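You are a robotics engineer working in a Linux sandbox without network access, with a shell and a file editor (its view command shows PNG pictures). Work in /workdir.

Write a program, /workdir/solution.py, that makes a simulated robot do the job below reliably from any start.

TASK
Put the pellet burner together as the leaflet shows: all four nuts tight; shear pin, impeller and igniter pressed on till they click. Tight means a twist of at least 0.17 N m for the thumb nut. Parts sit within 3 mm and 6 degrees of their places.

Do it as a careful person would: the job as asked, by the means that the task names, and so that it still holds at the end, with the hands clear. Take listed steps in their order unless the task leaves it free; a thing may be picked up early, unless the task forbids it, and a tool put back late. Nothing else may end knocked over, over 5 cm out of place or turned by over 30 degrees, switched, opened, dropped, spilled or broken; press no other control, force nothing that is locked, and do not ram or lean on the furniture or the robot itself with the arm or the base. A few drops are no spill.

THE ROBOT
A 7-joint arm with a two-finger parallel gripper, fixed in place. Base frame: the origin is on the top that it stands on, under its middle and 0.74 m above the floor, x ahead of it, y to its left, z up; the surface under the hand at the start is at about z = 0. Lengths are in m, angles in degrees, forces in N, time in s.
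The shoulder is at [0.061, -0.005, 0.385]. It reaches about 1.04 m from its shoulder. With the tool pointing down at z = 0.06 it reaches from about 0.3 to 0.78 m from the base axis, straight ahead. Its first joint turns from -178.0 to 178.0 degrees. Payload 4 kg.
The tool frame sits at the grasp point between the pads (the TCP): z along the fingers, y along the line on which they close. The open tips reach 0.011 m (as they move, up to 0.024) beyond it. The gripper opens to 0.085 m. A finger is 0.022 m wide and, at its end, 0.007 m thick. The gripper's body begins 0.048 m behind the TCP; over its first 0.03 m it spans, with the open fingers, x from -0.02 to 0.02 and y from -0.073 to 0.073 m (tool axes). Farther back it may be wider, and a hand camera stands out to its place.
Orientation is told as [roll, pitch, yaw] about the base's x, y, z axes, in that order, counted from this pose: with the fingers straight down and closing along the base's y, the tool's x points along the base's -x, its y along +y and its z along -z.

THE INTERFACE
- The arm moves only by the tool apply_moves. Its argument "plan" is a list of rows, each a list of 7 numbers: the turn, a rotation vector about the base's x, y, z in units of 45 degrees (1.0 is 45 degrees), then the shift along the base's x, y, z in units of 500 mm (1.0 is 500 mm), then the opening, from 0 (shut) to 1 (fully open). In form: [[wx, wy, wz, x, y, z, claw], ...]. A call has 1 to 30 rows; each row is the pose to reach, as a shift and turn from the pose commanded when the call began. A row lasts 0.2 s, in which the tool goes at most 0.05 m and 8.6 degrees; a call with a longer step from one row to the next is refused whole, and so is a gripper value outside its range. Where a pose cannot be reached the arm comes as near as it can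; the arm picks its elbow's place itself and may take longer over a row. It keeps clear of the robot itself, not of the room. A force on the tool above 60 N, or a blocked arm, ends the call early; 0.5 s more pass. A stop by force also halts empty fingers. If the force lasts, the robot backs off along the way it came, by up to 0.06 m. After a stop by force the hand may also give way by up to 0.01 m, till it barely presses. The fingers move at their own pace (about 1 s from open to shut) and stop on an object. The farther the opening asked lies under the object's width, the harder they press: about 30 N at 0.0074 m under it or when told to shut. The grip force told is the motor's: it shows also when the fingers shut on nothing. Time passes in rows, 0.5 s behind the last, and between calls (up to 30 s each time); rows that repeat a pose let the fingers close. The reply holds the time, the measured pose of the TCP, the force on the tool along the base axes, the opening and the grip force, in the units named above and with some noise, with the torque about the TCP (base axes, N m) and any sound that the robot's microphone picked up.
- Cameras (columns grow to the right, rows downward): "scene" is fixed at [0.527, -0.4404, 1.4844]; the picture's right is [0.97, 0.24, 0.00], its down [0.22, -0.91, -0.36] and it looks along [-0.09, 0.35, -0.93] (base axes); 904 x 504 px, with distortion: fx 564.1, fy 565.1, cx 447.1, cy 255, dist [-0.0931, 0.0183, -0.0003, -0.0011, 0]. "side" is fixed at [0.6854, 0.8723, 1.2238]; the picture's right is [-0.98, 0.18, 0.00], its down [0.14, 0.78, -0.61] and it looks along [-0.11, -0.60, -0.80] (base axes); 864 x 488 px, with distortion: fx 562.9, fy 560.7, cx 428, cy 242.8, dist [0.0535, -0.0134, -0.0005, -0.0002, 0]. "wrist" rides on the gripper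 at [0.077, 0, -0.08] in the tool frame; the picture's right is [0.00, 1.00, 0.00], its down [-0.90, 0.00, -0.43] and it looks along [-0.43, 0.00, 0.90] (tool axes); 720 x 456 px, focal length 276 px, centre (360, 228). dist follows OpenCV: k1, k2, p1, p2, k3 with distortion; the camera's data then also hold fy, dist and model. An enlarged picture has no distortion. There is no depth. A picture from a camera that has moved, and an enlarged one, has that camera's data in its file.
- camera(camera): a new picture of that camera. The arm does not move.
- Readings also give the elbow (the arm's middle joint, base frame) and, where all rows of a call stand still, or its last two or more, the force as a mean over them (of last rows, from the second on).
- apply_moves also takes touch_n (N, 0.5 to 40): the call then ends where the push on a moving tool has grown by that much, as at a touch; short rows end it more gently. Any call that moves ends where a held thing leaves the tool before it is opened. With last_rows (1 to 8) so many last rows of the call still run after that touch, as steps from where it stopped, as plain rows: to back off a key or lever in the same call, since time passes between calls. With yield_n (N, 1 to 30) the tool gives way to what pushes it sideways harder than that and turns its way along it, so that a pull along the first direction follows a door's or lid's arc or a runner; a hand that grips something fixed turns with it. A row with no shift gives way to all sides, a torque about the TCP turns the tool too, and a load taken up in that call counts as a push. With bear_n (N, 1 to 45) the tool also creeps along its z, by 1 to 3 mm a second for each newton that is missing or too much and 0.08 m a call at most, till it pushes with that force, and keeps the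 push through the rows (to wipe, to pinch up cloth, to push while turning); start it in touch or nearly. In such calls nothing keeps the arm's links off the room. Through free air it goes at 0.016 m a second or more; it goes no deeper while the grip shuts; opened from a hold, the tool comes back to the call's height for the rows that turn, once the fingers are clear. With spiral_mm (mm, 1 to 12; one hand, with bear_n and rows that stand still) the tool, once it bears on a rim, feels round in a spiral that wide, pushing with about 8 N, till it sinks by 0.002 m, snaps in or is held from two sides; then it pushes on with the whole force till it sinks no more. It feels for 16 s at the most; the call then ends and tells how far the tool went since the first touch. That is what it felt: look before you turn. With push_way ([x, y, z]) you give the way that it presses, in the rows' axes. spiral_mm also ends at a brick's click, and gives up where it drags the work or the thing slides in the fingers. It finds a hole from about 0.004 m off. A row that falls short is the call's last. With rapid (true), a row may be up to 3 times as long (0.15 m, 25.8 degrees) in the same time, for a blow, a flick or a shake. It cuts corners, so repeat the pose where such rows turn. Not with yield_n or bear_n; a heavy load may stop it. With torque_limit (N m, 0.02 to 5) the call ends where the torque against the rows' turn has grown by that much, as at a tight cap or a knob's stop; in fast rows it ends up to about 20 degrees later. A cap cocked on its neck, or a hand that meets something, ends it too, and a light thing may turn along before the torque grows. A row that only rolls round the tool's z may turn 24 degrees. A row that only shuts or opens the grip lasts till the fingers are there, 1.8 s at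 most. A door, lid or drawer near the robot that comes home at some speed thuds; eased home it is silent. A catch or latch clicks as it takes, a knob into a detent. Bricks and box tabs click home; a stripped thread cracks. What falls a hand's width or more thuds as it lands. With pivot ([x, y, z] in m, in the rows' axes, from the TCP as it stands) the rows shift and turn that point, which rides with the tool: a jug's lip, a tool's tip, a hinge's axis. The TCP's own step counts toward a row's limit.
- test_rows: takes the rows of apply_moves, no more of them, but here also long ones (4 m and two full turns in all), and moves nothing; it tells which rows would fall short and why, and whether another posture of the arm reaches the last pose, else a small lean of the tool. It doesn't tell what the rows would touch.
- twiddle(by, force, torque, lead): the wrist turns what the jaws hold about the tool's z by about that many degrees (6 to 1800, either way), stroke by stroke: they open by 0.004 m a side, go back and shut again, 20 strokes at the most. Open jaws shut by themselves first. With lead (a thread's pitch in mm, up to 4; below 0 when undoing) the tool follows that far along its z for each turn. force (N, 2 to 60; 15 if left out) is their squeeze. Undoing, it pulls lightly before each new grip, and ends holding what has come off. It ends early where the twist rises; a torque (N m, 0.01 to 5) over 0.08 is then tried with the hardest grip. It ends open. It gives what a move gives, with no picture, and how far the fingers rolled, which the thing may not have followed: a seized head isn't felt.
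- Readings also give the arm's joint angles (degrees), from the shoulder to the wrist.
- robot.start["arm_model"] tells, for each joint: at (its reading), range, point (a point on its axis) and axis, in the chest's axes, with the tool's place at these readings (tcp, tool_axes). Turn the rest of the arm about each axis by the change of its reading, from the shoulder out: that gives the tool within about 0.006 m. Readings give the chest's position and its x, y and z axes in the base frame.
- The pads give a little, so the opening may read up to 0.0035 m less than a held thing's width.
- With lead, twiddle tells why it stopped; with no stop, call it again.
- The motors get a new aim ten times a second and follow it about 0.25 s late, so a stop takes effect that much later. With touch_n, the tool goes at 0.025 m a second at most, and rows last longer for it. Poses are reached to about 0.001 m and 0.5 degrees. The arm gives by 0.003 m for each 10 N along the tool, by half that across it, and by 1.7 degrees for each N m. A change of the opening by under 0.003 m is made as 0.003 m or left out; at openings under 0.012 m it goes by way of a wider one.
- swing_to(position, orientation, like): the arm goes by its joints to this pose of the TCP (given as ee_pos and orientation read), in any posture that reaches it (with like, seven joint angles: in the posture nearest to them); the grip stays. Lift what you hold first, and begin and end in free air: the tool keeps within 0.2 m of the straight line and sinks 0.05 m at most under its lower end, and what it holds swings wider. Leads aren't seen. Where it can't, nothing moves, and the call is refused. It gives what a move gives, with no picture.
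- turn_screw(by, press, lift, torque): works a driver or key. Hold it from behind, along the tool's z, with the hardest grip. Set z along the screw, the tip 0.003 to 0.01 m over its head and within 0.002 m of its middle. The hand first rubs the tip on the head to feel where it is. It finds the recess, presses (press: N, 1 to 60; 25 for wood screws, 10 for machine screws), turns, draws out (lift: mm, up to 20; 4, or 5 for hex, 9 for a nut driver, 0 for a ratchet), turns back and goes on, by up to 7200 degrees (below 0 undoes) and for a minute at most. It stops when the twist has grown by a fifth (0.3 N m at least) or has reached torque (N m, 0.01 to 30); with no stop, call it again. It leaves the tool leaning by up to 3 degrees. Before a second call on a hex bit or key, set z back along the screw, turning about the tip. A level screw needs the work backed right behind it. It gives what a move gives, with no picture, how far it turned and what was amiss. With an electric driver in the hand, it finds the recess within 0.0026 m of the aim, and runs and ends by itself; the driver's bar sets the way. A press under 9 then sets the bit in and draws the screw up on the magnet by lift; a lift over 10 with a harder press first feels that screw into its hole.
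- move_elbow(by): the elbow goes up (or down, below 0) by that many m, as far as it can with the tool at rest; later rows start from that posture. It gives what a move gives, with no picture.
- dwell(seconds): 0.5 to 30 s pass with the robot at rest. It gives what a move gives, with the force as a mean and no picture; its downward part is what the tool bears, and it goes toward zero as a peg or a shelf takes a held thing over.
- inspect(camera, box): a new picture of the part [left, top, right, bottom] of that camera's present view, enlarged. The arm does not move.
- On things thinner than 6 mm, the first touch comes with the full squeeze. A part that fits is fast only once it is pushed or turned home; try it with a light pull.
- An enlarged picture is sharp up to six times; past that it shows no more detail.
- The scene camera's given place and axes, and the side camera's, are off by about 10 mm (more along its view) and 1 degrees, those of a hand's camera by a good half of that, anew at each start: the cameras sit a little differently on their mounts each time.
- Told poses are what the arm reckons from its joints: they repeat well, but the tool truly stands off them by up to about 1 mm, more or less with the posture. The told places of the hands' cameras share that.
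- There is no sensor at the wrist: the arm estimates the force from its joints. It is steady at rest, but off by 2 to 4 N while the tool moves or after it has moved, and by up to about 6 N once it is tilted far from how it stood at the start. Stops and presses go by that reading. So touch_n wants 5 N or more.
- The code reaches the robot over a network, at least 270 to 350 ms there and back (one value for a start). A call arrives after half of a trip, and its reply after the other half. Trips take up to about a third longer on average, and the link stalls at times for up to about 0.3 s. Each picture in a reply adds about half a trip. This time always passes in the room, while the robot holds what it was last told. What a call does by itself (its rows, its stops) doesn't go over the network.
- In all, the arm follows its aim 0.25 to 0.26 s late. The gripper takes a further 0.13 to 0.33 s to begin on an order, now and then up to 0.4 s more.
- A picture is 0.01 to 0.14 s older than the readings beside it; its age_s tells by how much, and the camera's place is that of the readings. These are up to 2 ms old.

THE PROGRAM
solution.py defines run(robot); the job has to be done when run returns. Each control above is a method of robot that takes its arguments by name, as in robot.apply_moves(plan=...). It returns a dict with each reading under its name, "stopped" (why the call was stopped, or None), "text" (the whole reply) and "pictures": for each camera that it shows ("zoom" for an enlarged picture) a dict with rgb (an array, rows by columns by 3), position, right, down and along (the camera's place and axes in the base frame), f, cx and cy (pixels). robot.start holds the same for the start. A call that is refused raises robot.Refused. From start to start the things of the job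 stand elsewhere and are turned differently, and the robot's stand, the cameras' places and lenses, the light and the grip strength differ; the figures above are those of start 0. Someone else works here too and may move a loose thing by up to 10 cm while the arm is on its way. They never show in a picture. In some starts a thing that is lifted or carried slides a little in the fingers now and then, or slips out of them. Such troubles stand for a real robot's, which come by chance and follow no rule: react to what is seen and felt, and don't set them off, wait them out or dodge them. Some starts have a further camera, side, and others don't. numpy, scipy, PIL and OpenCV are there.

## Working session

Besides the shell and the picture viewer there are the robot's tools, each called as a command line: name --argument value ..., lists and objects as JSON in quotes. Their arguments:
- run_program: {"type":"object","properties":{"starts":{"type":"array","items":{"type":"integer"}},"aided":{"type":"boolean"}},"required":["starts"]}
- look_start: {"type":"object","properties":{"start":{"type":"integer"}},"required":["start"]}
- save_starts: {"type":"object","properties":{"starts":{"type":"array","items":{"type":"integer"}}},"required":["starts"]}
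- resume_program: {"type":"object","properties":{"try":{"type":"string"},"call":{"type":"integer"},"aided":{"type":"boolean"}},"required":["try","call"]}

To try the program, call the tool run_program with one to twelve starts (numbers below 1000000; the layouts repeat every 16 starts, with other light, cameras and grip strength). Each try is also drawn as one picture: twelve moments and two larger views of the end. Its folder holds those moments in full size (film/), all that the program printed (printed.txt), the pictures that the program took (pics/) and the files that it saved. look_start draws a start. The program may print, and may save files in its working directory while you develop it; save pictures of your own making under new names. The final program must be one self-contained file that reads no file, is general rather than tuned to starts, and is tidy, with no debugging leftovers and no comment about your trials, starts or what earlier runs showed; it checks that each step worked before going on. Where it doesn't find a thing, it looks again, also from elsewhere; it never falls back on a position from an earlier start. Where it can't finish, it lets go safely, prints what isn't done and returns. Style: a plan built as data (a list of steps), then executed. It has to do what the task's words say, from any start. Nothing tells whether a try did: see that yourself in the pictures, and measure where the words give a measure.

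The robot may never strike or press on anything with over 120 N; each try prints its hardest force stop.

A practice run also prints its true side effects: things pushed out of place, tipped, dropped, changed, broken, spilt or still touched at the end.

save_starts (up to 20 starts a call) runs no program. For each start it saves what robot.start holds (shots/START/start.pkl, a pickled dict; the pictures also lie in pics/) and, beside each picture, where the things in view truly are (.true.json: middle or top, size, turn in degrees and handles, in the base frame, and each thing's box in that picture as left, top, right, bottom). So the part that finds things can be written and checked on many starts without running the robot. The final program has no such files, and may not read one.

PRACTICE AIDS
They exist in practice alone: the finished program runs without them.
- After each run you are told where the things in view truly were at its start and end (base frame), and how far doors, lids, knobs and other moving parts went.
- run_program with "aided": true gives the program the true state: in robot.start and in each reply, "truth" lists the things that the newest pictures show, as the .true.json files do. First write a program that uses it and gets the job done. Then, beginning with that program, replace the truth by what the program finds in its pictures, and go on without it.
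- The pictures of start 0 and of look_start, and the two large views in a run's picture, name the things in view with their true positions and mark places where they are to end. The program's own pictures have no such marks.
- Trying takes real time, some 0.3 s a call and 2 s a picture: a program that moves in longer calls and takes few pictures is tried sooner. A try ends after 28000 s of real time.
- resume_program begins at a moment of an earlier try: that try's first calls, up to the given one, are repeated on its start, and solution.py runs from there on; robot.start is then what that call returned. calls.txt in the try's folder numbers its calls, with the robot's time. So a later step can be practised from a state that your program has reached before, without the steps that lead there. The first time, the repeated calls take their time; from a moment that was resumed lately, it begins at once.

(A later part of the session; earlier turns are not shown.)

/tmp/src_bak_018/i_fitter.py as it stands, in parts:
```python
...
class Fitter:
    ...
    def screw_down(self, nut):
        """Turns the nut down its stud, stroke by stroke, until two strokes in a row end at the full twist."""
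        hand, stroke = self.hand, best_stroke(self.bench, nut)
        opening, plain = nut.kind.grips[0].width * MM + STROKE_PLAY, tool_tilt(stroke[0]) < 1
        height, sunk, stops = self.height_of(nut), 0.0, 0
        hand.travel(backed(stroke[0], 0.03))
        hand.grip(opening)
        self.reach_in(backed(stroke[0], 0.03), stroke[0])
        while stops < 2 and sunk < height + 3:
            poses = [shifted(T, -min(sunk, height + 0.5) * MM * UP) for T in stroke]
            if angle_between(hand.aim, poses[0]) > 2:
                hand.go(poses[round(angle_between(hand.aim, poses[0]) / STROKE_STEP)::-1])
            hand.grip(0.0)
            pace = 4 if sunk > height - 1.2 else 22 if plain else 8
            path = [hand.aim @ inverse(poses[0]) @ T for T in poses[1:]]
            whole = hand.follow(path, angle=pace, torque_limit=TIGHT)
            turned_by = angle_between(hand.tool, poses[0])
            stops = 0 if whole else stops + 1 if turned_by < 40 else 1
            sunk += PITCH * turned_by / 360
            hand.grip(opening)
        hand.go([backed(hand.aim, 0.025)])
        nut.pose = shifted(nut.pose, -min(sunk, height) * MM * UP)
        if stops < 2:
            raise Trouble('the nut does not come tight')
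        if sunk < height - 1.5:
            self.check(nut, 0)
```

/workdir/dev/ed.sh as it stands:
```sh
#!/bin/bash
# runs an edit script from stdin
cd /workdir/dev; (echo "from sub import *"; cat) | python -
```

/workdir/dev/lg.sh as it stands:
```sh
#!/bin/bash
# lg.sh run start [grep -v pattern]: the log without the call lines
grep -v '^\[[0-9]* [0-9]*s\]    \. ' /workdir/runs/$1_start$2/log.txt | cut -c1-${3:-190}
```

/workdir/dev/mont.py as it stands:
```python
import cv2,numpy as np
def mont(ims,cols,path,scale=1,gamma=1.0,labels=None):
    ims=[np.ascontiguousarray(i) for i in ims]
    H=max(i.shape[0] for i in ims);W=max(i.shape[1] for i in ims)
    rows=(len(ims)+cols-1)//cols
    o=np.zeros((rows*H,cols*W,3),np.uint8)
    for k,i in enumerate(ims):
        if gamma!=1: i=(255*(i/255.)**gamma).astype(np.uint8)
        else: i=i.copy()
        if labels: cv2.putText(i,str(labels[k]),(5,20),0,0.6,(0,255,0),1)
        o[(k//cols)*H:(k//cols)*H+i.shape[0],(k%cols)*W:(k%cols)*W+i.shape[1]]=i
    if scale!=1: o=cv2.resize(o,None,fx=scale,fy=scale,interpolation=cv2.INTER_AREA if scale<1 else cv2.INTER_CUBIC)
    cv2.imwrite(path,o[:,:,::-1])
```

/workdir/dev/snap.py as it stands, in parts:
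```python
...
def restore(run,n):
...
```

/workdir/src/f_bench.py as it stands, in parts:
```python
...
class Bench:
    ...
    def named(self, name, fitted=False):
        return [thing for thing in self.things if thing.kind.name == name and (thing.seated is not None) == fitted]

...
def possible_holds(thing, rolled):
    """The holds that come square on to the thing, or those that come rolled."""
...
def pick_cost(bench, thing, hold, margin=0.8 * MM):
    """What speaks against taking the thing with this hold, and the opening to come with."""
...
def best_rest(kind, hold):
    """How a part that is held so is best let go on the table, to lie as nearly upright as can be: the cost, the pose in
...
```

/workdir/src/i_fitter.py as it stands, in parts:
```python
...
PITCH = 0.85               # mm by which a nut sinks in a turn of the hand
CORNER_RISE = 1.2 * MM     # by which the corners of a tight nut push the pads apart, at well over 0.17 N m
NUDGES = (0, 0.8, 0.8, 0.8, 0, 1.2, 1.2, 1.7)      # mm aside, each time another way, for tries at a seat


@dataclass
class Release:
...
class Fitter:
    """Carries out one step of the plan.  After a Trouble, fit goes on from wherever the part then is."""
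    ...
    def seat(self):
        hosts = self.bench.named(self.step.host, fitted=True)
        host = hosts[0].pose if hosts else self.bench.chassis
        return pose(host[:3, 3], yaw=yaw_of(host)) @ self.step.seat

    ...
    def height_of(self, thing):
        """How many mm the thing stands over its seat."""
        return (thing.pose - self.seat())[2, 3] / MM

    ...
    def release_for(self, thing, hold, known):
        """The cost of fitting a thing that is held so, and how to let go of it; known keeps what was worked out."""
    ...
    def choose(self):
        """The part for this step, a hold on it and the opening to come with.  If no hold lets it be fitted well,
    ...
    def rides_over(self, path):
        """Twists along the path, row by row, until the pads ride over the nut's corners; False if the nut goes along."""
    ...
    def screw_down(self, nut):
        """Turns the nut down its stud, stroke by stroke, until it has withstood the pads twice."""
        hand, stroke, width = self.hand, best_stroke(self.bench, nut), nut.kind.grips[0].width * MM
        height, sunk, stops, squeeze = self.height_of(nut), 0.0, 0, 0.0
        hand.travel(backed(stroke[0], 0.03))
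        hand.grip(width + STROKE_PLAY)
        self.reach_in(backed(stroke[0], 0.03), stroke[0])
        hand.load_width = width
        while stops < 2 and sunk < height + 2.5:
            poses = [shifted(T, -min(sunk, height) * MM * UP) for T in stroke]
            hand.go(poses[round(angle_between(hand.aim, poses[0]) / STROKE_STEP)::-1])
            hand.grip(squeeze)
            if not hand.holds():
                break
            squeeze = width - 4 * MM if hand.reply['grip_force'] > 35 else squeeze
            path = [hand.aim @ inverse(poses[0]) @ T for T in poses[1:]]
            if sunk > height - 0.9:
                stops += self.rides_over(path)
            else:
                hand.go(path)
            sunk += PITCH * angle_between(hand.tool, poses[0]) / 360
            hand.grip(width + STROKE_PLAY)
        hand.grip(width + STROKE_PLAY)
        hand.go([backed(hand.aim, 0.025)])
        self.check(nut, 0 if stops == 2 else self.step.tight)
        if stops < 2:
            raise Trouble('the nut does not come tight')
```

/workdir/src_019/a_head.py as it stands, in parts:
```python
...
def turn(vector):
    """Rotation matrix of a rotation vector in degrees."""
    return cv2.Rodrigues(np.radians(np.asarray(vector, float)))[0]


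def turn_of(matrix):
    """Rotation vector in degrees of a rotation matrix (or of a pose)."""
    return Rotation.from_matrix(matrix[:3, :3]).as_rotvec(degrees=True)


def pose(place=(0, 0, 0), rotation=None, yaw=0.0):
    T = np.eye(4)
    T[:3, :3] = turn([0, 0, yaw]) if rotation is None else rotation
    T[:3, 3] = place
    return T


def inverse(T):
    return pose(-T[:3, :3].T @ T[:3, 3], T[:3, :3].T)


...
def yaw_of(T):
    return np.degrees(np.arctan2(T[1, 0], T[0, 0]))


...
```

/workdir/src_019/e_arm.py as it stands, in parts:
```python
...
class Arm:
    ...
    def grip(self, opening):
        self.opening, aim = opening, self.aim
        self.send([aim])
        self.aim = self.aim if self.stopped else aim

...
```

```bash
cd /workdir; dev/ed.sh <<'E'
sub('src/i_fitter.py', """CORNER_RISE = 1.2 * MM     # by which the corners of a tight nut push the pads apart, at well over 0.17 N m
""", """CORNER_RISE = 1.2 * MM     # by which the corners of a tight nut push the pads apart
CORNER_LEVER = 0.0096      # N m of twist that this takes, for each N of squeeze
NUT_SQUEEZE = 30.0         # N
TIGHT = 0.17               # N m
""")
sub('src/i_fitter.py', """        height, sunk, stops, squeeze = self.height_of(nut), 0.0, 0, 0.0
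""", """        height, sunk, stops = self.height_of(nut), 0.0, 0
""")
sub('src/i_fitter.py', """        hand.load_width = width
        while stops""", """        hand.load_width = width
        hand.grip(0.0)
        squeeze = max(0.0, width - 8 * MM * NUT_SQUEEZE / max(hand.reply['grip_force'], 1))
        hand.grip(width + STROKE_PLAY)
        while stops""")
sub('src/i_fitter.py', """            squeeze = width - 4 * MM if hand.reply['grip_force'] > 35 else squeeze
""", "")
sub('src/i_fitter.py', """                stops += self.rides_over(path)
""", """                stops += self.rides_over(path) and hand.reply['grip_force'] * CORNER_LEVER > TIGHT
""")
E
dev/lg.sh 020 24 170 | awk '/FIT auger/,/FIT impeller/' | cut -c1-170 | head -90
```

```text
[778 1530s] FIT auger snap 778
[778 1530s] choose == auger hold (96.0 -8.0 29.9 | [ -5.7 -13.9  -0.7] 112.7) w 26 cost 1.6 open 40 cpu 7
[784 1545s] refit auger 1.17 (361.2 -137.1 11.4 | [ 1.8 -2.3] 88.0) d[ 0.21 -0.25 -0.31] r[0.1  1.34 0.06]  
[784 1545s] PRINT auger: the auger needs another hold
[784 1545s] FIT auger snap 784
[784 1545s] choose == auger hold (95.7 -5.4 30.5 | [-3.8 -9.3 -0.3] 112.3) w 26 cost 1.5 open 35 cpu 9
[787 1558s] refit auger 1.19 (361.0 -137.1 11.6 | [ 2.  -2.3] 88.0) d[-0.17  0.02  0.23] r[-0.02  0.23  0.04]  
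[793 1569s] gauge d[-1.08 -0.04 -0.21] r[-0.08 -0.19  0.39] m [0.64 0.76]  
[799 1586s] sink by 28.0 -> -63.3 off [321.44 136.94] 
[802 1589s] refit auger 1.17 (552.2 105.8 14.5 | [-14.1   0.2] -179.8) d[ 0.43 -2.94 -0.02] r[14.13 -0.16  0.22]  
[802 1589s] lay_aside  cpu 2
[802 1589s] choose == auger hold (95.7 -5.4 30.5 | [-3.8 -9.3 -0.3] 112.3) w 26 cost 1.2 open 40 cpu 4
[807 1600s] refit auger 1.20 (551.8 105.4 14.5 | [-13.2   0.1] -179.8) d[-0.37 -0.32  0.01] r[-0.92  0.04 -0.05]  
[812 1610s] gauge d[-0.27 -0.05  0.66] r[0.   0.32 0.36] m [0.71 0.76]  
[817 1621s] sink by 28.0 -> -63.4 off [321.5  137.15] 
[820 1624s] refit auger 1.18 (552.2 105.9 14.3 | [-14.1   0.1] -179.6) d[ 0.49 -2.8  -0.23] r[14.09 -0.07  0.41]  
[820 1624s] lay_aside  cpu 2
[820 1624s] choose == auger hold (95.7 -5.4 30.5 | [-3.8 -9.3 -0.3] 112.3) w 26 cost 1.2 open 40 cpu 4
[825 1636s] refit auger 1.19 (552.3 105.3 14.6 | [-13.4   0.2] -179.6) d[ 0.09 -0.58  0.28] r[-0.68 -0.06 -0.01]  
[830 1646s] gauge d[-1.43 -0.53  0.43] r[ 0.06 -0.04  1.06] m [0.7  0.76]  
[835 1657s] sink by 28.0 -> -63.4 off [321.46 136.34] 
[838 1660s] refit auger 1.18 (552.3 105.4 14.4 | [-13.5   0.1] -180.0) d[ 0.57 -3.26 -0.12] r[13.5  -0.13  0.04]  
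[838 1660s] lay_aside  cpu 2
[838 1660s] choose == auger hold (95.7 -5.4 30.5 | [-3.8 -9.3 -0.3] 112.3) w 26 cost 1.1 open 40 cpu 4
[843 1672s] refit auger 1.18 (552.1 105.1 14.4 | [-13.1   0.2] -179.9) d[-0.19 -0.32 -0.05] r[-0.4  -0.04  0.05]  
[848 1681s] gauge d[-0.27 -0.1   0.35] r[0.04 0.43 0.38] m [0.71 0.76]  
[853 1693s] sink by 28.0 -> -63.3 off [321.06 136.42] 
[856 1696s] refit auger 1.20 (552.1 105.1 14.4 | [-13.4   0.1] 179.9) d[ 0.34 -3.57 -0.18] r[13.4  -0.14 -0.04]  
[856 1696s] lay_aside  cpu 2
[856 1696s] choose == auger hold (95.7 -5.4 30.5 | [-3.8 -9.3 -0.3] 112.3) w 26 cost 1.1 open 40 cpu 4
[861 1707s] refit auger 1.19 (551.8 105.0 14.3 | [-13.5   0.1] 179.9) d[-0.28 -0.11 -0.02] r[ 0.11 -0.   -0.01]  
[866 1717s] gauge d[-0.08 -0.11  0.92] r[-0.08  0.22  0.51] m [0.71 0.76]  
[866 1717s] PRINT auger: the auger cannot be held so that it fits
[871 1728s] sink by 28.0 -> -63.2 off [400.13 237.8 ] 
[874 1731s] refit auger 1.13 (632.3 206.8 14.5 | [-13.9   0.1] -149.9) d[ 1.45 -2.48 -0.24] r[12.08  6.84  0.11]  
[874 1731s] lay_aside  cpu 2
[874 1731s] choose == auger hold (26.4 -0.0 18.9 | [  0. -25.] 180.0) w 12 cost 2.4 open 26 cpu 2
[880 1753s] refit auger 1.20 (631.7 205.8 14.0 | [-14.7   0.1] -149.9) d[-0.61 -1.02 -0.5 ] r[0.64 0.44 0.04]  
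[886 1765s] gauge d[-0.09  0.09  0.26] r[0.05 0.07 0.06] m [0.64 0.6 ]  
[891 1778s] gauge d[-2.18 -0.14 -0.6 ] r[ 0.15 -9.32  0.01] m [0.57 0.58]  
[892 1778s] sight_seat d[-0.42 -0.79  0.21] r[0.   0.   0.36] mouth [0. 0.] m [0.75 0.3 ] 
[892 1778s] PRINT auger: the auger cannot be fitted as it is held
[898 1796s] sink by 28.0 -> -63.1 off [228.88 126.36] 
[901 1800s] refit auger 1.14 (458.5 100.3 13.8 | [-14.9  -0.2] 30.5) d[-0.87  1.93 -0.93] r[-12.76  -7.71   0.51]  
[901 1800s] lay_aside  cpu 2
[901 1800s] choose == auger hold (94.3 5.4 30.5 | [-3.8 -9.3 -0.3] -67.7) w 26 cost 2.0 open 40 
[906 1810s] refit auger 1.16 (457.5 100.9 13.7 | [-15.7  -0.2] 30.7) d[-0.96  0.6  -0.09] r[-0.72 -0.4   0.11]  
[911 1819s] gauge d[ 0.71  0.53 -0.62] r[0.33 0.32 0.53] m [0.67 0.79]  
[916 1830s] gauge d[-0.06  0.06  0.01] r[-0.17  0.53 -0.02] m [0.64 0.79]  
[917 1830s] sight_seat d[ 0.22  0.64 -0.04] r[ 0.    0.   -0.23] mouth [0. 0.] m [0.76 0.38] 
[919 1834s] sink by 16.0 -> 3.7 off [-0.38  0.05] 
[922 1837s] check sits auger 1.05 (-103.5 -17.6 18.5 | [-0.3 -0.1] 0.2) d[0.41 0.3  0.38] r[-0.06  0.11  0.  ]  
[922 1837s] FIT pin snap 922
[922 1837s] choose == pin hold (2.8 3.4 47.5 | [ -0. -35.] -130.0) w 18 cost 3.1 open 32 cpu 7
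[927 1853s] refit pin 1.19 (163.2 -509.7 38.2 | [ 0.9 -0.3] -87.3) d[-1.55  0.09  0.16] r[0.04 0.08 0.  ]  
[932 1863s] gauge d[-0.64  0.25  0.21] r[-0.04 -0.56  0.14] m [0.93 0.79]  
[937 1874s] gauge d[ 0.13  0.06 -0.17] r[-0.05 -0.    0.1 ] m [0.9  0.79]  
[938 1874s] sight_seat d[-0.48 -0.45  0.03] r[ 0.    0.   -0.02] mouth [-0.14  0.62] m [0.75 0.15] 
[941 1878s] sink by 9.3 -> 12.5 off [-0.06  0.47] 
[943 1882s] sink by 15.0 -> 4.8 off [-0.07 -0.27] 
[949 1894s] check sits pin 1.10 (-102.5 -17.9 11.5 | [-0.5  0.1] -50.1) d[-0.18 -0.26  4.91] r[0.46 0.04 0.  ]  
[958 1911s] press_home  
[958 1911s] FIT impeller snap 958
```

```bash
cd /workdir; cat dev/snap.py; cat src/f_bench.py
```

```text
from lib import *
def restore(run,n):
    d=pickle.load(open(f'/workdir/runs/{run}/snap_{n}.pkl','rb'))
    kin=Kinematics.__new__(Kinematics); kin.__dict__.update(d['kin'])
    b=Bench(kin,d['chassis']); b.leaflet=d['leaflet']; b.things=[Thing(KINDS[k],T,1,s) for k,T,s in d['things']]
    h=Hand.__new__(Hand); h.bench=b; h.kinematics=kin; h.load=None; h.mount=d['mount']; h.width=h.opening=d['opening']
    q=[l for l in open(f'/workdir/runs/{run}/log.txt') if ' q [' in l and int(l[1:].split()[0])<=n][-1]
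    h.aim=h.tool=kin.forward(np.array(re.search(r' q \[([^\]]*)\]',q)[1].split(),float))[0]
    s=Scout(h); s.bench=b; s.in_stand=d['in_stand']
    return h,s
# ---------------------------------------------------------------- what is where, and what the arm would touch

@dataclass(eq=False)
class Thing:
    kind: Kind
    pose: np.ndarray
    score: float = 1.0
    seated: np.ndarray = None      # its pose on the chassis once it is fitted

    @property
    def body(self):
        return self.kind.model, self.pose

    @property
    def middle(self):
        return apply(self.pose, self.kind.model.middle)

    @property
    def corners(self):
        return apply(self.pose, self.kind.model.wire)

    @property
    def stands(self):
        """Whether it is the right way up on the table or on its wooden rest."""
        return (self.kind.rolls or tilt_of(self.pose) < 8) and self.corners[:, 2].min() < 0.02


CORNER_PICKS = np.array(list(itertools.product((0, 1), (2, 3), (4, 5))))


def gap(boxes, frame, bodies, most):
    """The least distance, up to most, from boxes (rows of x0, x1, y0, y1, z0, z1 in frame) to (model, pose) pairs."""
    low, high = boxes[:, 0::2], boxes[:, 1::2]
    outer_low, outer_high = low.min(0) - most, high.max(0) + most
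    corners, back = boxes[:, CORNER_PICKS].reshape(-1, 3), inverse(frame)
    for model, T in bodies:
        M = back @ T
        middle = apply(M, model.middle)
        if np.linalg.norm(middle - np.clip(middle, outer_low, outer_high)) > model.radius:
            continue
        most = min(most, model.distance(apply(inverse(M), corners)).min())
        points = apply(M, model.wire)
        points = points[np.all((points > outer_low) & (points < outer_high), axis=1)][:, None]
        if len(points):
            over = np.maximum(low - points, points - high)
            most = min(most, (np.linalg.norm(np.maximum(over, 0), axis=2) + np.minimum(over.max(2), 0)).min())
    return most


def clearance(points, bodies):
    """Roughly how far each point lies from the nearest of the (model, pose) pairs."""
    return np.min([model.distance(apply(inverse(T), points)) for model, T in bodies], 0)


def bounds(model):
    return np.stack([model.wire.min(0), model.wire.max(0)], 1).reshape(1, 6)


class Bench:
    def __init__(self, kinematics, chassis):
        self.kinematics, self.leaflet, self.things = kinematics, None, []
        self.chassis = self.surveyed = chassis     # as last seen from close by, and as seen from all round
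        self.failures = []         # tool poses at which the present step has gone wrong

    def named(self, name, fitted=False):
        return [thing for thing in self.things if thing.kind.name == name and (thing.seated is not None) == fitted]

    @property
    def table(self):
        return shifted(self.chassis, -self.chassis[2, 3] * UP)

    def loose(self):
        return [thing for thing in self.things if thing.seated is None]

    def fitted(self):
        return [thing for thing in self.things if thing.seated is not None]

    def place_chassis(self, T):
        """Takes a new sighting of the chassis, unless it is farther off than the arm ever errs."""
        if np.all(abs((T - self.surveyed)[:3, 3]) < np.array([3, 3, 1.7]) * MM) and angle_between(T, self.surveyed) < 0.5:
            self.chassis = T
            for thing in self.fitted():
                thing.pose = T @ thing.seated

    def furniture(self):
        return [(CHASSIS, self.chassis), (BASE, np.eye(4))] + [(LEAFLET, self.leaflet)] * (self.leaflet is not None)

    def bodies(self, but=()):
        return self.furniture() + [thing.body for thing in self.things if thing not in but]

    def obstacles(self, but=()):
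        handles = [(MUG_HANDLE, mug.pose) for mug in self.named('mug')]
        return self.bodies(but) + handles + [(ROOM, self.table)]

    def spots(self, step):
        """Places on the table within the arm's reach."""
        spots = apply(self.table, grid(0.64, 0.43, 0, step=step) + [0, 0.012, 0])
        return spots[np.linalg.norm(spots - self.kinematics.shoulder, axis=1) < 1.08]

    def open_spots(self, step):
        """Points just over the table where a thing could lie."""
        spots = self.spots(step) + 0.015 * UP
        return spots[clearance(spots, self.furniture()) > 0.015]

    def perches(self, height):
        """Places at that height over the chassis where a thing could lie on it or on what is fitted to it."""
        spots = apply(self.chassis, grid(0.18, 0.097, 0, step=0.004) + height * UP)
        return spots[clearance(spots, self.furniture() + [thing.body for thing in self.fitted()]) < 0.016]

    def doubt(self, tool):
        """What speaks against coming once more as the hand came when something went wrong."""
        return sum(1.0 for T in self.failures if apart(T, tool) < 0.13 and np.trace(T[:3, :3].T @ tool[:3, :3]) > 2.96)

    def hand_gap(self, tool, opening, but=(), most=0.008):
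        return gap(hand_boxes(opening) * MM, tool, self.obstacles(but), most)

    def arm_gap(self, tool):
        """How far the upper arm and the forearm stay from what is tall."""
        joints = self.kinematics.forward(self.kinematics.posture(tool))[1]
        points = dotted(joints[[1, 3]], joints[[3, 5]], 0.02)
        tall = [(ROOM, self.table), (MAST, np.eye(4))] + self.furniture()[2:]
        return clearance(points, tall).min() - ARM_RADIUS


# ---------------------------------------------------------------- choosing a hold

LEANS = np.unique(np.outer([1, -1], [0, 2, 5, 8, 12, 16, *range(20, 60, 5), *range(60, 181, 10)]))
PAD_HALF_WIDTH = 11.0
STROKE_PLAY = 0.009  # by which the fingers open between two strokes on a nut
STROKE_STEP = 15     # degrees between the poses of a stroke
STEEPEST = 0.56      # cosine of the farthest that the fingers may lean from straight down


@dataclass
class Hold:
    """The tool's pose in a part's frame before and after the pads shut, and the width of the part there."""
    coming: np.ndarray
    tool: np.ndarray
    width: float
    cost: float = 0.0


def tool_tilt(T):
    return 180 - tilt_of(T)


def pad_places(grip, lean, height, down):
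    """How far aside and how deep (mm) the pads may go, their tips above the ground.  Their corners stay within the
    grip's depth; a hand that leans far may also go past it."""
    aside, sine, cosine = np.array([0, -4, 4, -7, 7, -9, 9]), np.sin(np.radians(lean)), np.cos(np.radians(lean))
    needed, corner = grip.span * abs(sine), PAD_HALF_WIDTH * abs(sine) + aside * sine
    free = height - PAD_HALF_WIDTH * abs(down[0]) + aside * down[0] - abs(down[1]) * (grip.width / 2 + 12)
    free = np.minimum(free / down[2], max(grip.depth, needed))
    within = np.minimum(free, (max(grip.depth, needed) - corner) / max(abs(cosine), 0.1))
    within[within * abs(cosine) + corner < needed - 1] = 0
    for depth in (within,) if abs(lean) <= 45 or grip.span else (within, free) if abs(lean) <= 90 else (free,):
        best = np.argmax(np.minimum(depth, 5) + 0.2 * depth - 0.25 * abs(aside))
        if depth[best] > 0.8:
            yield aside[best], depth[best]


def possible_holds(thing, rolled):
    """The holds that come square on to the thing, or those that come rolled."""
    ground, holds = thing.corners[:, 2].min(), []
    for grip in thing.kind.grips:
        rolls = [roll for roll in range(-grip.roll, grip.roll + 1, 6) if bool(roll) == rolled]
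        for frame, side, slide, roll in itertools.product(grip.frames, grip.headings, grip.slides, rolls):
            centre, leaning = (grip.centre + slide * heading(side + 90)) * MM, turn(roll * heading(side + 90))
            upward = (thing.pose @ frame)[2, :3] @ leaning
            height = (apply(thing.pose @ frame, centre)[2] - ground) / MM - 1.9
            for lean in LEANS[abs(LEANS) <= grip.lean] if abs(upward @ heading(side)) < 0.75 else ():
                square_on = hand_pose(centre, side + 90, lean)[:3, :3]
                down = -upward @ square_on
                for aside, depth in pad_places(grip, lean, height, down) if down[2] > STEEPEST else ():
                    reach = pose([-aside * MM, 0, depth * MM - tip_reach(grip.width * MM)])
                    coming, tool = (frame @ pose(centre, R) @ reach for R in (leaning @ square_on, square_on))
                    cost = (min(abs(lean), 180 - abs(lean)) + tool_tilt(thing.pose @ coming)) / 24 + abs(roll) / 6
                    holds.append(Hold(coming, tool, grip.width * MM, grip.cost + cost + abs(slide) / 25 + abs(aside) / 40))
    return holds


def backed(tool, distance):
    return shifted(tool, -distance * tool[:3, 2])


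def hover_over(thing, tool):
    """The tool drawn back along its fingers until it has the thing in full view."""
    reach = (thing.corners - tool[:3, 3]) @ tool[:3, 2]
    return backed(tool, max(0.06, 0.045 - reach.min()))


def pads_only(thing, hold, margin=0.8 * MM):
    """Whether the hand touches the thing with nothing but its pads."""
    return gap(hand_boxes(hold.width + 3 * MM) * MM, thing.pose @ hold.tool, [thing.body], MM) >= margin - MM


def pick_cost(bench, thing, hold, margin=0.8 * MM):
    """What speaks against taking the thing with this hold, and the opening to come with."""
    tool = thing.pose @ hold.coming
    hover = hover_over(thing, tool)
    cost = max(map(bench.kinematics.lift_strain, (tool, hover))) + bench.doubt(tool)
    if np.isfinite(cost) and bench.arm_gap(tool) > 0.01 and pads_only(thing, hold, margin):
        for extra, play in enumerate((7, 4.5, 2.5, 1.2)):
            opening = min(hold.width + 2 * (play + angle_between(hold.coming, hold.tool) * hold.width * 5) * MM, FULL_OPENING)
            least = bench.hand_gap(tool, opening, [thing])
            if least > margin and gap(hand_boxes(opening) * MM, tool, [thing.body], MM) > margin - 0.3 * MM:
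                way = min(bench.hand_gap(between(tool, hover, share), opening, [thing]) for share in (0.25, 0.5, 0.75, 1))
                if way > margin + max(3.2 - 1.5 * extra, 0) * MM:
                    return cost + (0, 0.7, 2.5, 8)[extra] + max(0, 5 - way / MM) / 4, opening
    return np.inf, None


def set_cost(bench, thing, tool, width):
    """What speaks against letting go of the thing with the tool there, and the opening for it."""
    kinematics, coming = bench.kinematics, [shifted(tool, height * UP) for height in (0, 0.012, 0.03, 0.06)]
    cost = max(kinematics.lift_strain(tool), kinematics.strain(backed(tool, 0.045)), kinematics.strain(coming[-1]))
    if np.isinf(cost) or bench.arm_gap(tool) < 0.01:
        return np.inf, None
    cost += bench.doubt(tool)
    down, best = min(bench.hand_gap(T, width, [thing]) for T in coming), (np.inf, None)
    for extra, play in enumerate((5, 2.5) if down > -MM else ()):
        if cost + 0.7 * extra < best[0]:
            opening = min(width + 2 * play * MM, FULL_OPENING)
            least = min(down, *(bench.hand_gap(backed(tool, back), opening, [thing]) for back in (0, 0.015, 0.04))) / MM
            total = cost + 0.7 * extra + max(0, 4 - least) ** 2 / 7 + steep((least + 1) / 2)
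            best = (total, opening) if total < best[0] else best
    return best


def cheapest(options, further_cost, best=None):
    """Of (cost, option) pairs, the (cost, option, detail) that is cheapest with its further cost, unless best is."""
    for cost, option in sorted(options, key=lambda pair: pair[0]):
        if best and cost >= best[0]:
            break
        more, detail = further_cost(option)
        if cost + more < (best[0] if best else np.inf):
            best = (cost + more, option, detail)
    return best


def falls_back(kind, T, tip):
    """Whether a part that is tipped by this rotation vector from lying like T would fall back when it is let go."""
    for share in (0.5, 1):
        points = (kind.model.wire - np.array(kind.balance) * MM) @ (turn(share * tip) @ T[:3, :3]).T
        foot = points[points[:, 2].argmin()]
        if foot @ unit(np.cross(tip, UP)) < -0.2 * foot[2]:
            return False
    return True


def best_rest(kind, hold):
    """How a part that is held so is best let go on the table, to lie as nearly upright as can be: the cost, the pose in
    which it is let go, and the pose in which it comes to lie."""
    hand = apply(hold.tool, (hand_boxes(hold.width + 0.01) * MM)[:, CORNER_PICKS].reshape(-1, 3))
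    options = []
    for rest in kind.rests:
        lying = min((rest @ symmetry for symmetry in kind.symmetries), key=lambda T: tool_tilt(T @ hold.tool))
        lying = shifted(lying, -apply(lying, kind.model.middle) * [1, 1, 0])
        for short in {max(0.0, tool_tilt(lying @ hold.tool) - lean) for lean in (50, 42, 35, 28)}:
            tip = short * unit(np.cross(UP, (lying @ hold.tool)[:3, 2]))
            if short < 3 or (short < 65 and falls_back(kind, lying, tip)):
                T = turned(lying, tip, apply(lying, kind.model.middle))
                T = shifted(T, -apply(T, kind.model.wire)[:, 2].min() * UP)
                fall = max(0.0, 1.0 - apply(T, hand)[:, 2].min() / MM)
                if fall < 15:
                    cost = tilt_of(rest) / 5 + tool_tilt(T @ hold.tool) / 12 + short / 4 + fall
                    options.append((cost, shifted(T, fall * MM * UP), lying))
    return min(options, key=lambda option: option[0], default=(np.inf, None, None))


def crowding(bench, thing, spots):
    """What speaks against having the thing at each of these spots of the table."""
    free = clearance(spots + 0.004 * UP, bench.obstacles([thing])[:-1])
    edge = np.min([0.65, 0.42] - np.abs(apply(inverse(bench.chassis), spots)[:, :2]), axis=1)
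    radius = np.linalg.norm((spots - bench.kinematics.shoulder)[:, :2], axis=1)
    return np.abs(radius - 0.48) / 0.15 + np.maximum(thing.kind.model.radius + 0.07 - np.minimum(free, edge - 0.04), 0) / 0.02


def free_round(bench, thing, T):
    """How far the thing, at pose T, would be from everything but the table."""
    return gap(bounds(thing.kind.model), shifted(T, 2 * MM * UP), bench.obstacles([thing])[:-1], 0.02)


def parking_place(bench, thing, hold, rest, lying, next_holds):
    """A pose like rest on the table, clear of everything and in easy reach, from where the thing can be taken with one
    of the next holds once it has come to lie; and the opening to let go with."""
    spots = bench.spots(0.03)
    costs = crowding(bench, thing, spots) + np.linalg.norm(spots - thing.middle, axis=1)
    options = [(costs[k], pose(spots[k], yaw=yaw) @ rest) for k in np.argsort(costs)[:80:2] for yaw in range(0, 360, 30)]

    def cost_of(T):
        cost, opening = set_cost(bench, thing, T @ hold.tool, hold.width)
        if np.isinf(cost) or free_round(bench, thing, T) < 0.015:
            return np.inf, None
        thing.pose = T @ inverse(rest) @ lying
        again = min((pick_cost(bench, thing, other)[0] for other in next_holds), default=0)
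        cramped = 1 - bench.hand_gap(backed(T @ hold.tool, 0.06), opening, [thing], 0.03) / 0.03
        return cost + 2 * cramped + np.clip(again - 1.5, 0, 8), opening

    best = cheapest(options, cost_of)
    if best is None:
        raise Trouble(f'there is no room to lay the {thing.kind.name} down')
    return best[1:]


# ---------------------------------------------------------------- working with the finger tips

def fingertip_poses(bench, point):
    """Poses of the shut hand with the lowest edge of its tips at the point, and what speaks against each."""
    bearing = bench.kinematics.bearing(point)
    for side, lean in itertools.product(range(-120, 121, 30), (0, -6, -12, -20, -30, 12, 25)):
        tool = hand_pose(point, bearing + side, lean) @ pose([np.sign(lean) * PAD_HALF_WIDTH * MM, 0, -tip_reach(0)])
        yield abs(lean) / 10 + bench.kinematics.lift_strain(tool) + bench.doubt(tool), tool


def best_push(bench, thing):
    """The tool's pose at the start of a push that takes the thing to a freer place, and the shift of that push."""
    options, low = [], thing.corners[:, 2].min()
    for angle, length in itertools.product(range(0, 360, 20), (0.035, 0.07)):
        way = heading(angle)
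        gaps = [free_round(bench, thing, shifted(thing.pose, share * length * way)) for share in (0.35, 0.7, 1)]
        if min(gaps) > 0 and gaps[-1] > 5 * MM:
            behind = thing.middle + (((thing.corners - thing.middle) @ way).min() - 0.018) * way
            crowded = crowding(bench, thing, (thing.middle + length * way)[None] * [1, 1, 0])[0]
            for cost, tool in fingertip_poses(bench, np.r_[behind[:2], low + 4 * MM]):
                options.append((crowded + cost / 2, (tool, (length + 0.006) * way)))

    def cost_of(option):
        tool, shift = option
        coming = min(bench.hand_gap(backed(tool, distance), 0) for distance in (0, 0.02, 0.04, 0.08))
        clear = coming > 2 * MM and min(bench.hand_gap(shifted(tool, share * shift), 0, [thing]) for share in (0.5, 1)) > 2 * MM
        return bench.kinematics.strain(shifted(tool, shift)) if clear and bench.arm_gap(tool) > 0.01 else np.inf, None

    best = cheapest(options, cost_of)
    if best is None:
        raise Trouble(f'the {thing.kind.name} can be neither held nor pushed')
    return best[1]


def best_stroke(bench, nut):
    """The poses of the tool along the longest clockwise stroke that it can give the nut."""
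    grip = nut.kind.grips[0]
    head, best = apply(nut.pose, np.array(grip.centre) * MM), (0, None)
    for lean, side in itertools.product(range(0, 30, 4), (0, -30, 30, -60, 60)):
        reach = pose([0, 0, 6 * MM - tip_reach(grip.width * MM)])
        arc = [hand_pose(head, bench.kinematics.bearing(head) + side + angle, -lean) @ reach
               for angle in range(75, -76, -STROKE_STEP)]
        if 10 - lean / 4 > best[0]:
            free = [max(map(bench.kinematics.strain, (T, backed(T, 0.03)))) < 2.5
                    and bench.hand_gap(shifted(T, -7 * MM * UP), grip.width * MM + STROKE_PLAY, [nut]) > 2 * MM for T in arc]
            for good, run in itertools.groupby(zip(free, arc), key=lambda pair: pair[0]):
                poses = [T for _, T in run]
                if good and len(poses) > 2 and len(poses) - 1 - lean / 4 > best[0]:
                    best = (len(poses) - 1 - lean / 4, poses[:len(poses) - 1 + len(poses) % 2])
    if best[1] is None:
        raise Trouble('there is no room to turn the nut')
    return best[1]
```

```bash
cd /workdir; cat src/c_z.py src/j_plan.py; grep -n "def auger_model" -A14 src/c_parts.py
```

```text
# ---------------------------------------------------------------- kinds of things and how to hold them

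ANY_WAY, SQUARE, ALONG_X, ALONG_Y = tuple(range(0, 360, 10)), (0, 90, 180, 270), (0, 180), (90, 270)


@dataclass
class Grip:
    """Pads that close to width along one of the headings, on centre, their tips depth below it (mm, part's frame)."""
    width: float
    centre: tuple
    depth: float
    headings: tuple
    cost: float = 0.0
    slides: tuple = (0,)           # other places for the pads along the faces
    roll: int = 18                 # how far the hand may come leaning over one finger
    lean: int = 180                # how far it may lean about the line between the pads
    span: float = 0.0              # how much of the part's length the pads have to cover
    frames: tuple = (np.eye(4),)   # the places on the part at which all this holds


def auger_grips():
    """By its square end, or across two flights wherever they are uppermost."""
    along_flight = tuple(pose([angle / 15 * MM, 0, 0], turn([angle, 0, 0])) for angle in range(-270, 90, 5))
    faces = (np.eye(4), pose(rotation=turn([90, 0, 0])))
    return (Grip(12, (19, 0, 0), 4, ALONG_Y, slides=(0, -3, 3, -6, 6), roll=6, span=20, frames=faces),
            Grip(26, (95, 0, 10.4), 3.6, (22, 202), 1, roll=6, lean=0, frames=along_flight))


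@dataclass(eq=False)
class Kind:
    name: str
    model: Model
    colour: str
    period: int            # the turn after which it looks and fits the same; 0 if it is round
    usual: float           # how well a clear picture of it matches
    balance: tuple = ()    # its centre of mass, in mm
    grips: tuple = ()
    count: int = 1
    rolls: bool = False    # whether it may lie rolled about its length, and fits upside down too
    topples: bool = True   # whether it may come to lie otherwise than upright

    def symmetries(self):
        return [pose(yaw=yaw) for yaw in range(0, 360, self.period or 10)] + [pose(rotation=turn([180, 0, 0]))] * self.rolls

    def alike(self):
        """The turns with which it sits in its place as well."""
        return [pose(yaw=yaw) for yaw in ANY_WAY] if self.period <= 60 else self.symmetries

    def rests(self):
        """The poses in which it can lie on a level surface, from upright to upside down."""
        if not (self.grips and self.topples):
            return [np.eye(4)]
        if self.rolls:
            return [pose(-self.model.wire[:, 2].min() * UP, turn([roll, 0, 0])) for roll in (0, 30, -30, 60, -60, 90)]
        points, rests = self.model.wire, {}
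        for normal in np.unique(ConvexHull(points).equations[:, :3].round(3), axis=0):
            tilt, side = np.degrees([np.arccos(np.clip(-normal[2], -1, 1)), np.arctan2(normal[1], normal[0])])
            T = pose(rotation=turn([0, tilt, 0])) @ pose(yaw=-side * (1 < tilt < 179))
            lying, (x, y, _) = apply(T, points) / MM, apply(T, self.balance)
            foot = cv2.convexHull(np.float32(lying[lying[:, 2] < lying[:, 2].min() + 0.4, :2]))
            if cv2.pointPolygonTest(foot, (x, y), True) > -1 and cv2.arcLength(foot, True) > 20:
                T = T if self.period else pose(rotation=turn([0, tilt, 0]))
                key = round(tilt / 12), round(wrap(side + 1, self.period or 1) / 25) * (6 < tilt < 174)
                rests.setdefault(key, []).append((cv2.contourArea(foot), shifted(T, -lying[:, 2].min() * MM * UP)))
        return [max(rests[key], key=lambda rest: rest[0])[1] for key in sorted(rests)]


KINDS = {kind.name: kind for kind in (
    Kind('fan', fan_model(), 'dark', 90, 0.72, (0, 0, 12), (Grip(60, (0, 0, 16), 8, SQUARE, slides=(0, -17, 17)),)),
    Kind('pot', pot_model(), 'dark', 180, 0.8, (0, 0, 28), (Grip(62.2, (0, 0, 54.5), 6.5, ANY_WAY, roll=12),)),
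    Kind('guard', guard_model(), 'blue', 90, 0.75, (0, 0, 4),
         (Grip(60, (0, 0, 5), 3, SQUARE, slides=(0, -21, 21), roll=0),), topples=False),
    Kind('nut', nut_model(), 'yellow', 0, 0.8, (0, 0, 15),
         (Grip(24.7, (0, 0, 17.4), 8, ANY_WAY), Grip(13.2, (0, 0, 5), 5, ANY_WAY, 1, roll=0)), count=4),
    Kind('bearing', bearing_model(), 'white', 180, 0.7, (0, 0, 12),
         (Grip(11.8, (0, 0, 17), 7.5, ALONG_X, 0.3), Grip(30, (0, 0, 19), 8.5, ALONG_Y))),
    Kind('motor', motor_model(), 'grey', 360, 0.76, (2, 0, 25),
         (Grip(49.4, (0, 0, 29), 10, ALONG_Y), Grip(42.8, (0, 0, 32), 6.5, ALONG_X, 0.5))),
    Kind('auger', auger_model(), 'steel', 360, 0.62, (88, 0, 0), auger_grips(), rolls=True),
    Kind('impeller', impeller_model(), 'white', 60, 0.74, (0, 0, 8),
         (Grip(16.2, (0, 0, 16), 5.8, ANY_WAY, roll=6), Grip(52.6, (0, 0, 4.3), 5, tuple(range(0, 360, 60)), 4, roll=0))),
    Kind('pin', pin_model(), 'red', 0, 0.82, (0, 0, 23.5),
         (Grip(18, (0, 0, 25.5), 4.5, ANY_WAY, roll=6), Grip(4.8, (0, 0, 8), 7, ANY_WAY, 1, roll=0))),
    Kind('igniter', igniter_model(), 'white', 0, 0.8, (0, 0, 47), (Grip(17.2, (0, 0, 62), 9, ANY_WAY, roll=6),)),
    Kind('cover', cover_model(), 'red', 360, 0.88, (0, 0, 27),
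         (Grip(48.8, (0, 0, 30), 10, ALONG_Y, slides=(0, -15, 15, -30, 30, -45, 45)),
          Grip(31.8, (-34.2, 0, 44), 3.7, ALONG_X, 1.5, roll=6))),
    Kind('spreader', spreader_model(), 'steel', 0, 0.72, (0, 0, 22),
         (Grip(54.8, (0, 0, 37), 8, ANY_WAY, roll=12), Grip(62.4, (0, 0, 10), 6, ANY_WAY, 3, roll=0))),
    Kind('funnel', funnel_model(), 'grey', 90, 0.8, (0, 0, 28),
         (Grip(52.2, (0, 0, 39), 8, SQUARE, slides=(0, -12, 12)), Grip(23.5, (0, 0, 4), 4, SQUARE, 2, roll=0))),
    Kind('stand', block_model(), 'wood', 360, 0.8),
    Kind('rest', rest_model(), 'wood', 360, 0.6),
    Kind('mug', mug_model(), 'yellow', 0, 0.7))}


def filled_stand(names):
    """The wooden stand as it looks with these parts in it."""
    parts = [piece.moved(IN_STAND[name]) for name in names for piece in KINDS[name].model.pieces]
    return Model(KINDS['stand'].model.pieces + parts)
# ---------------------------------------------------------------- the plan

@dataclass
class Step:
    part: str
    seat: np.ndarray        # on the host, or else on the chassis
    entry: float            # mm over the seat at which the part first meets something
    host: str = None
    guide: str = None       # a part whose hole it passes on its way to the seat
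    covers: tuple = ()      # the parts that it keeps in their places
    fasten: str = None      # the method of Fitter that makes it fast
    tight: float = 0.0      # mm over the seat at which it may stand until then
    drops: tuple = (0,)     # mm over the seat at which it may be let go
    push: float = TOUCH     # N with which it is lowered into the seat


PLAN = [
    Step('fan', at_mm(*FAN_AT, 0), 46),
    Step('pot', at_mm(*POT_AT, -45), 45),
    Step('guard', at_mm(*FAN_AT, 25), 21, covers=('fan',)),
    *(Step('nut', at_mm(*at, 33), 13, covers=('guard',), fasten='screw_down', tight=6.5) for at in FAN_STUDS),
    *(Step('nut', at_mm(*at, 3), 14.2, covers=('pot',), fasten='screw_down', tight=6.5) for at in POT_STUDS),
    Step('bearing', at_mm(-63.7, AXIS, 0), 7),
    Step('motor', at_mm(-145.6, AXIS, 0), 16.1),
    Step('auger', at_mm(43.1, 0, 18.4), 17, 'motor', covers=('bearing', 'motor'), drops=(0, 4, 6, 8, 10, 12, 14)),
    Step('pin', at_mm(43.1, 0, 6.5), 17.8, 'motor', 'auger', covers=('auger',), fasten='press_home', tight=6.5,
         drops=(0, 6, 10), push=9),
    Step('impeller', at_mm(0, 6, 62.5), 12.1, 'motor', fasten='press_home', tight=3),
    Step('cover', at_mm(12, AXIS, 0), 32),
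    Step('igniter', at_mm(*IGNITER_AT, -48), 48, fasten='press_home', tight=8),
    Step('spreader', at_mm(0, 0, 50.8), 8.5, 'pot'),
    Step('funnel', at_mm(-34.2, 0, 39), 8, 'cover', covers=('cover',)),
]
ATTEMPTS = 14


def left_to_do(fitters):
    return [fitter for fitter in fitters if not fitter.fitted]


def review(fitters):
    """Reopens the steps whose parts nothing keeps in place, as these may have been knocked since."""
    done = [fitter for fitter in fitters if fitter.fitted]
    covered = {part for fitter in done for part in fitter.step.covers}
    for fitter in done:
        if not fitter.step.fasten and fitter.step.part not in covered:
            fitter.reopen()


def carry_out(hand, fitters):
    while left_to_do(fitters):
        fitter = left_to_do(fitters)[0]
        try:
            if hand.load and not hand.holds():
                fitter.free_hand()
                review(fitters)
            else:
                fitter.fit()
                hand.bench.failures.clear()
        except Trouble as trouble:
            print(f'{fitter.step.part}: {trouble}')
            hand.bench.failures.append(hand.goal)
            fitter.troubles += 1
            if fitter.troubles >= ATTEMPTS:
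                raise Trouble(f'the {fitter.step.part} could not be fitted')


def withdraw(hand, fitter):
    """Lays down what is held and takes the hand up and clear."""
    with contextlib.suppress(Trouble):
        if hand.load and hand.holds():
            fitter.free_hand()
    with contextlib.suppress(Trouble):
        if hand.load and hand.holds():
            fitter.sink(hand.load.corners[:, 2].min() / MM + 3)
    with contextlib.suppress(Trouble):
        if hand.load:
            fitter.let_go(min(hand.load_width + 0.01, FULL_OPENING))
        hand.go([raised(hand.aim, hand.aim[2, 3] + 0.06), hand.kinematics.within_reach(raised(hand.aim, 0.3))])


def run(robot):
    hand = Hand(robot)
    scout = Scout(hand)
    fitters = [Fitter(scout, step) for step in PLAN]
    try:
        scout.set_up()
        scout.survey()
        carry_out(hand, fitters)
        review(fitters)
        carry_out(hand, fitters)
        print('The burner is put together.')
    except Trouble as trouble:
        print(f'Stopped, as {trouble}. Not fitted: {", ".join(fitter.step.part for fitter in left_to_do(fitters))}.')
    withdraw(hand, (left_to_do(fitters) or fitters)[0])
74:def auger_model():
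75-    """Its origin is the middle of the pin hole; it lies along x."""
76-    pieces = [box(-11.8, 15.9, -6, 6, -5.9, 5.9, 'grey'), cylinder(5.9, 15.9, 174.4, 0, 0, 'grey', 'st').moved(LYING),
77-              line(circle(3.3, n=12), 5.9), line(circle(3.3, n=12), -5.9, -1)]
78-    turns = np.linspace(0, 5, 101)
79-    out = np.c_[0 * turns, np.cos(2 * np.pi * turns), np.sin(2 * np.pi * turns)]
80-    for start in (51.9, 54.0):
81-        rim = (13.9 * out + np.outer(start + 24 * turns, [1, 0, 0])) * MM
82-        pieces.append(Piece(np.hstack([rim[:-1], rim[1:], out[:-1], out[1:], np.zeros((100, 1))])))
83-    return Model(pieces)
84-
85-
86-def impeller_model():
87-    blade = box(7, 26.3, -7.15, 7.15, -0.9, 0.9, 'white').moved(pose([0, 0, 4.3 * MM], turn([30, 0, 0])))
88-    return Model(rounded([(8.1, 0), *fillet(8.1, 22, 2.3)], 'white') + [blade.moved(pose(yaw=60 * k)) for k in range(6)])
```

```bash
cd /workdir/dev; cat lib.py | head -30; cat > t24.py <<'E'
from snap import *
h,s=restore('020_start24',784)
b=h.bench
step=[st for st in PLAN if st.part=='auger'][0]
f=Fitter(s,step); f.parkings=1
th=b.named('auger')[0]
print('seat',f.seat()[:3,3],yaw_of(f.seat()))
th.pose=pose([0.5522,0.1058,0.0145],turn([0,0,-179.8])@turn([-14.1,0,0]))
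known={}
hs=[hd for r in (False,True) for hd in possible_holds(th,r)]
rows=[]
for hd in hs:
    later=f.release_for(th,hd,known)[0]
    if np.isfinite(later): rows.append((hd.cost+later,hd.cost,later,pick_cost(b,th,hd)[0],hd.width,np.round(turn_of(hd.coming@inverse(pose(rotation=FINGERS_DOWN)))),np.round(hd.tool[:3,3]*1e3)))
for r in sorted(rows,key=lambda r:r[0])[:14]: print(*[np.round(x,2) for x in r])
print('best', sorted([r[0]+r[3] for r in rows])[:3])
t,hd,op=f.choose()
print(hd.cost,f.release_for(th,hd,known)[0],pick_cost(b,th,hd),best_rest(th.kind,hd)[0])
E
python t24.py
```

```text
import pickle,sys,glob,time,json,os
for f in sorted(glob.glob('/workdir/src/[a-y]_*.py')): exec(compile(open(f).read(),f,'exec'))
from mont import mont
np.set_printoptions(precision=3,suppress=True,linewidth=170)
def draw(view,items,gamma=0.75,others=()):
    im=(255*(view.rgb/255.)**gamma).astype(np.uint8)
    for k,(model,T) in enumerate(items):
        pts,_=outline(model,T,view,3*view.pixel(apply(T,model.middle)),others)
        for u in view.project(apply(T,pts)): im[int(u[1]),int(u[0])]=[(0,255,0),(255,0,255),(255,255,0)][k%3]
    return im
def show(T): return f"({T[0,3]*1e3:.2f} {T[1,3]*1e3:.2f} {T[2,3]*1e3:.2f} | {np.round(turn_of(pose(yaw=-yaw_of(T))@T)[:2],2)} yaw {yaw_of(T):.2f})"
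import re
def loadpic(png):
    d=json.load(open(png[:-4]+'.json')); d['rgb']=cv2.imread(png)[:,:,::-1].copy(); return d
def runpics(folder):
    return [(os.path.basename(p)[:-4],loadpic(p)) for p in sorted(glob.glob(folder+'/pics/*.png')) if not os.path.basename(p).startswith('000')]
def surveydir(k): return sorted(glob.glob(f'/workdir/runs/00[678]_start{k}'))[-1]
def truth(k):
    out=[]
    for f in sorted(glob.glob(f'/workdir/shots/{k}/pics/*.true.json')):
        for t in json.load(open(f))['things']:
            if not any(o['name']==t['name'] and o['centre']==t['centre'] for o in out): out.append(t)
    return out
def mosaics(k):
    """survey views emulated as 2x mosaics"""
    cal=pickle.load(open('/workdir/dev/cal.pkl','rb')); P=[p for n,p in runpics(surveydir(k))]; out=[]
    for s in range(4):
        full=dict(P[5*s]); im=cv2.resize(full['rgb'],None,fx=2,fy=2,interpolation=cv2.INTER_CUBIC)
        for t in P[5*s+1:5*s+5]:
            z=2*full['f']/t['f']; A=np.array([[z,0,2*full['cx']-z*t['cx']+0.5*z-0.5],[0,z,2*full['cy']-z*t['cy']+0.5*z-0.5]])
seat [ 0.231 -0.028  0.078] -90.24180981185617
2.68 2.0 0.67 inf 0.03 [ -9.  -6. -68.] [94.  5. 31.]
2.98 2.21 0.77 inf 0.03 [-13.  -9. -68.] [94.  8. 30.]
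3.4 2.42 0.98 inf 0.03 [-18. -12. -67.] [94. 11. 29.]
3.61 2.94 0.67 inf 0.03 [ -4.  -9. -67.] [94.  5. 31.]
3.79 3.12 0.67 inf 0.03 [-14.  -2. -68.] [94.  5. 31.]
3.86 2.63 1.23 inf 0.03 [-22. -15. -67.] [93. 13. 28.]
3.91 3.14 0.77 inf 0.03 [ -8. -12. -67.] [94.  8. 30.]
4.09 3.32 0.77 inf 0.03 [-18.  -5. -68.] [94.  8. 30.]
4.19 2.0 2.18 inf 0.03 [ -7.  10. 112.] [94.  5. 31.]
4.33 3.34 0.98 inf 0.03 [-12. -15. -66.] [94. 11. 29.]
4.34 2.84 1.51 inf 0.03 [-26. -18. -66.] [93. 15. 27.]
4.48 2.21 2.27 inf 0.03 [-10.  15. 111.] [94.  8. 30.]
4.51 3.53 0.98 inf 0.03 [-23.  -8. -68.] [94. 11. 29.]
4.78 3.55 1.23 inf 0.03 [-17. -18. -66.] [93. 13. 28.]
best [np.float64(inf), np.float64(inf), np.float64(inf)]
1.1708333333333367 inf (np.float64(0.28921694116036895), 0.04) 0.8333333333333357
```

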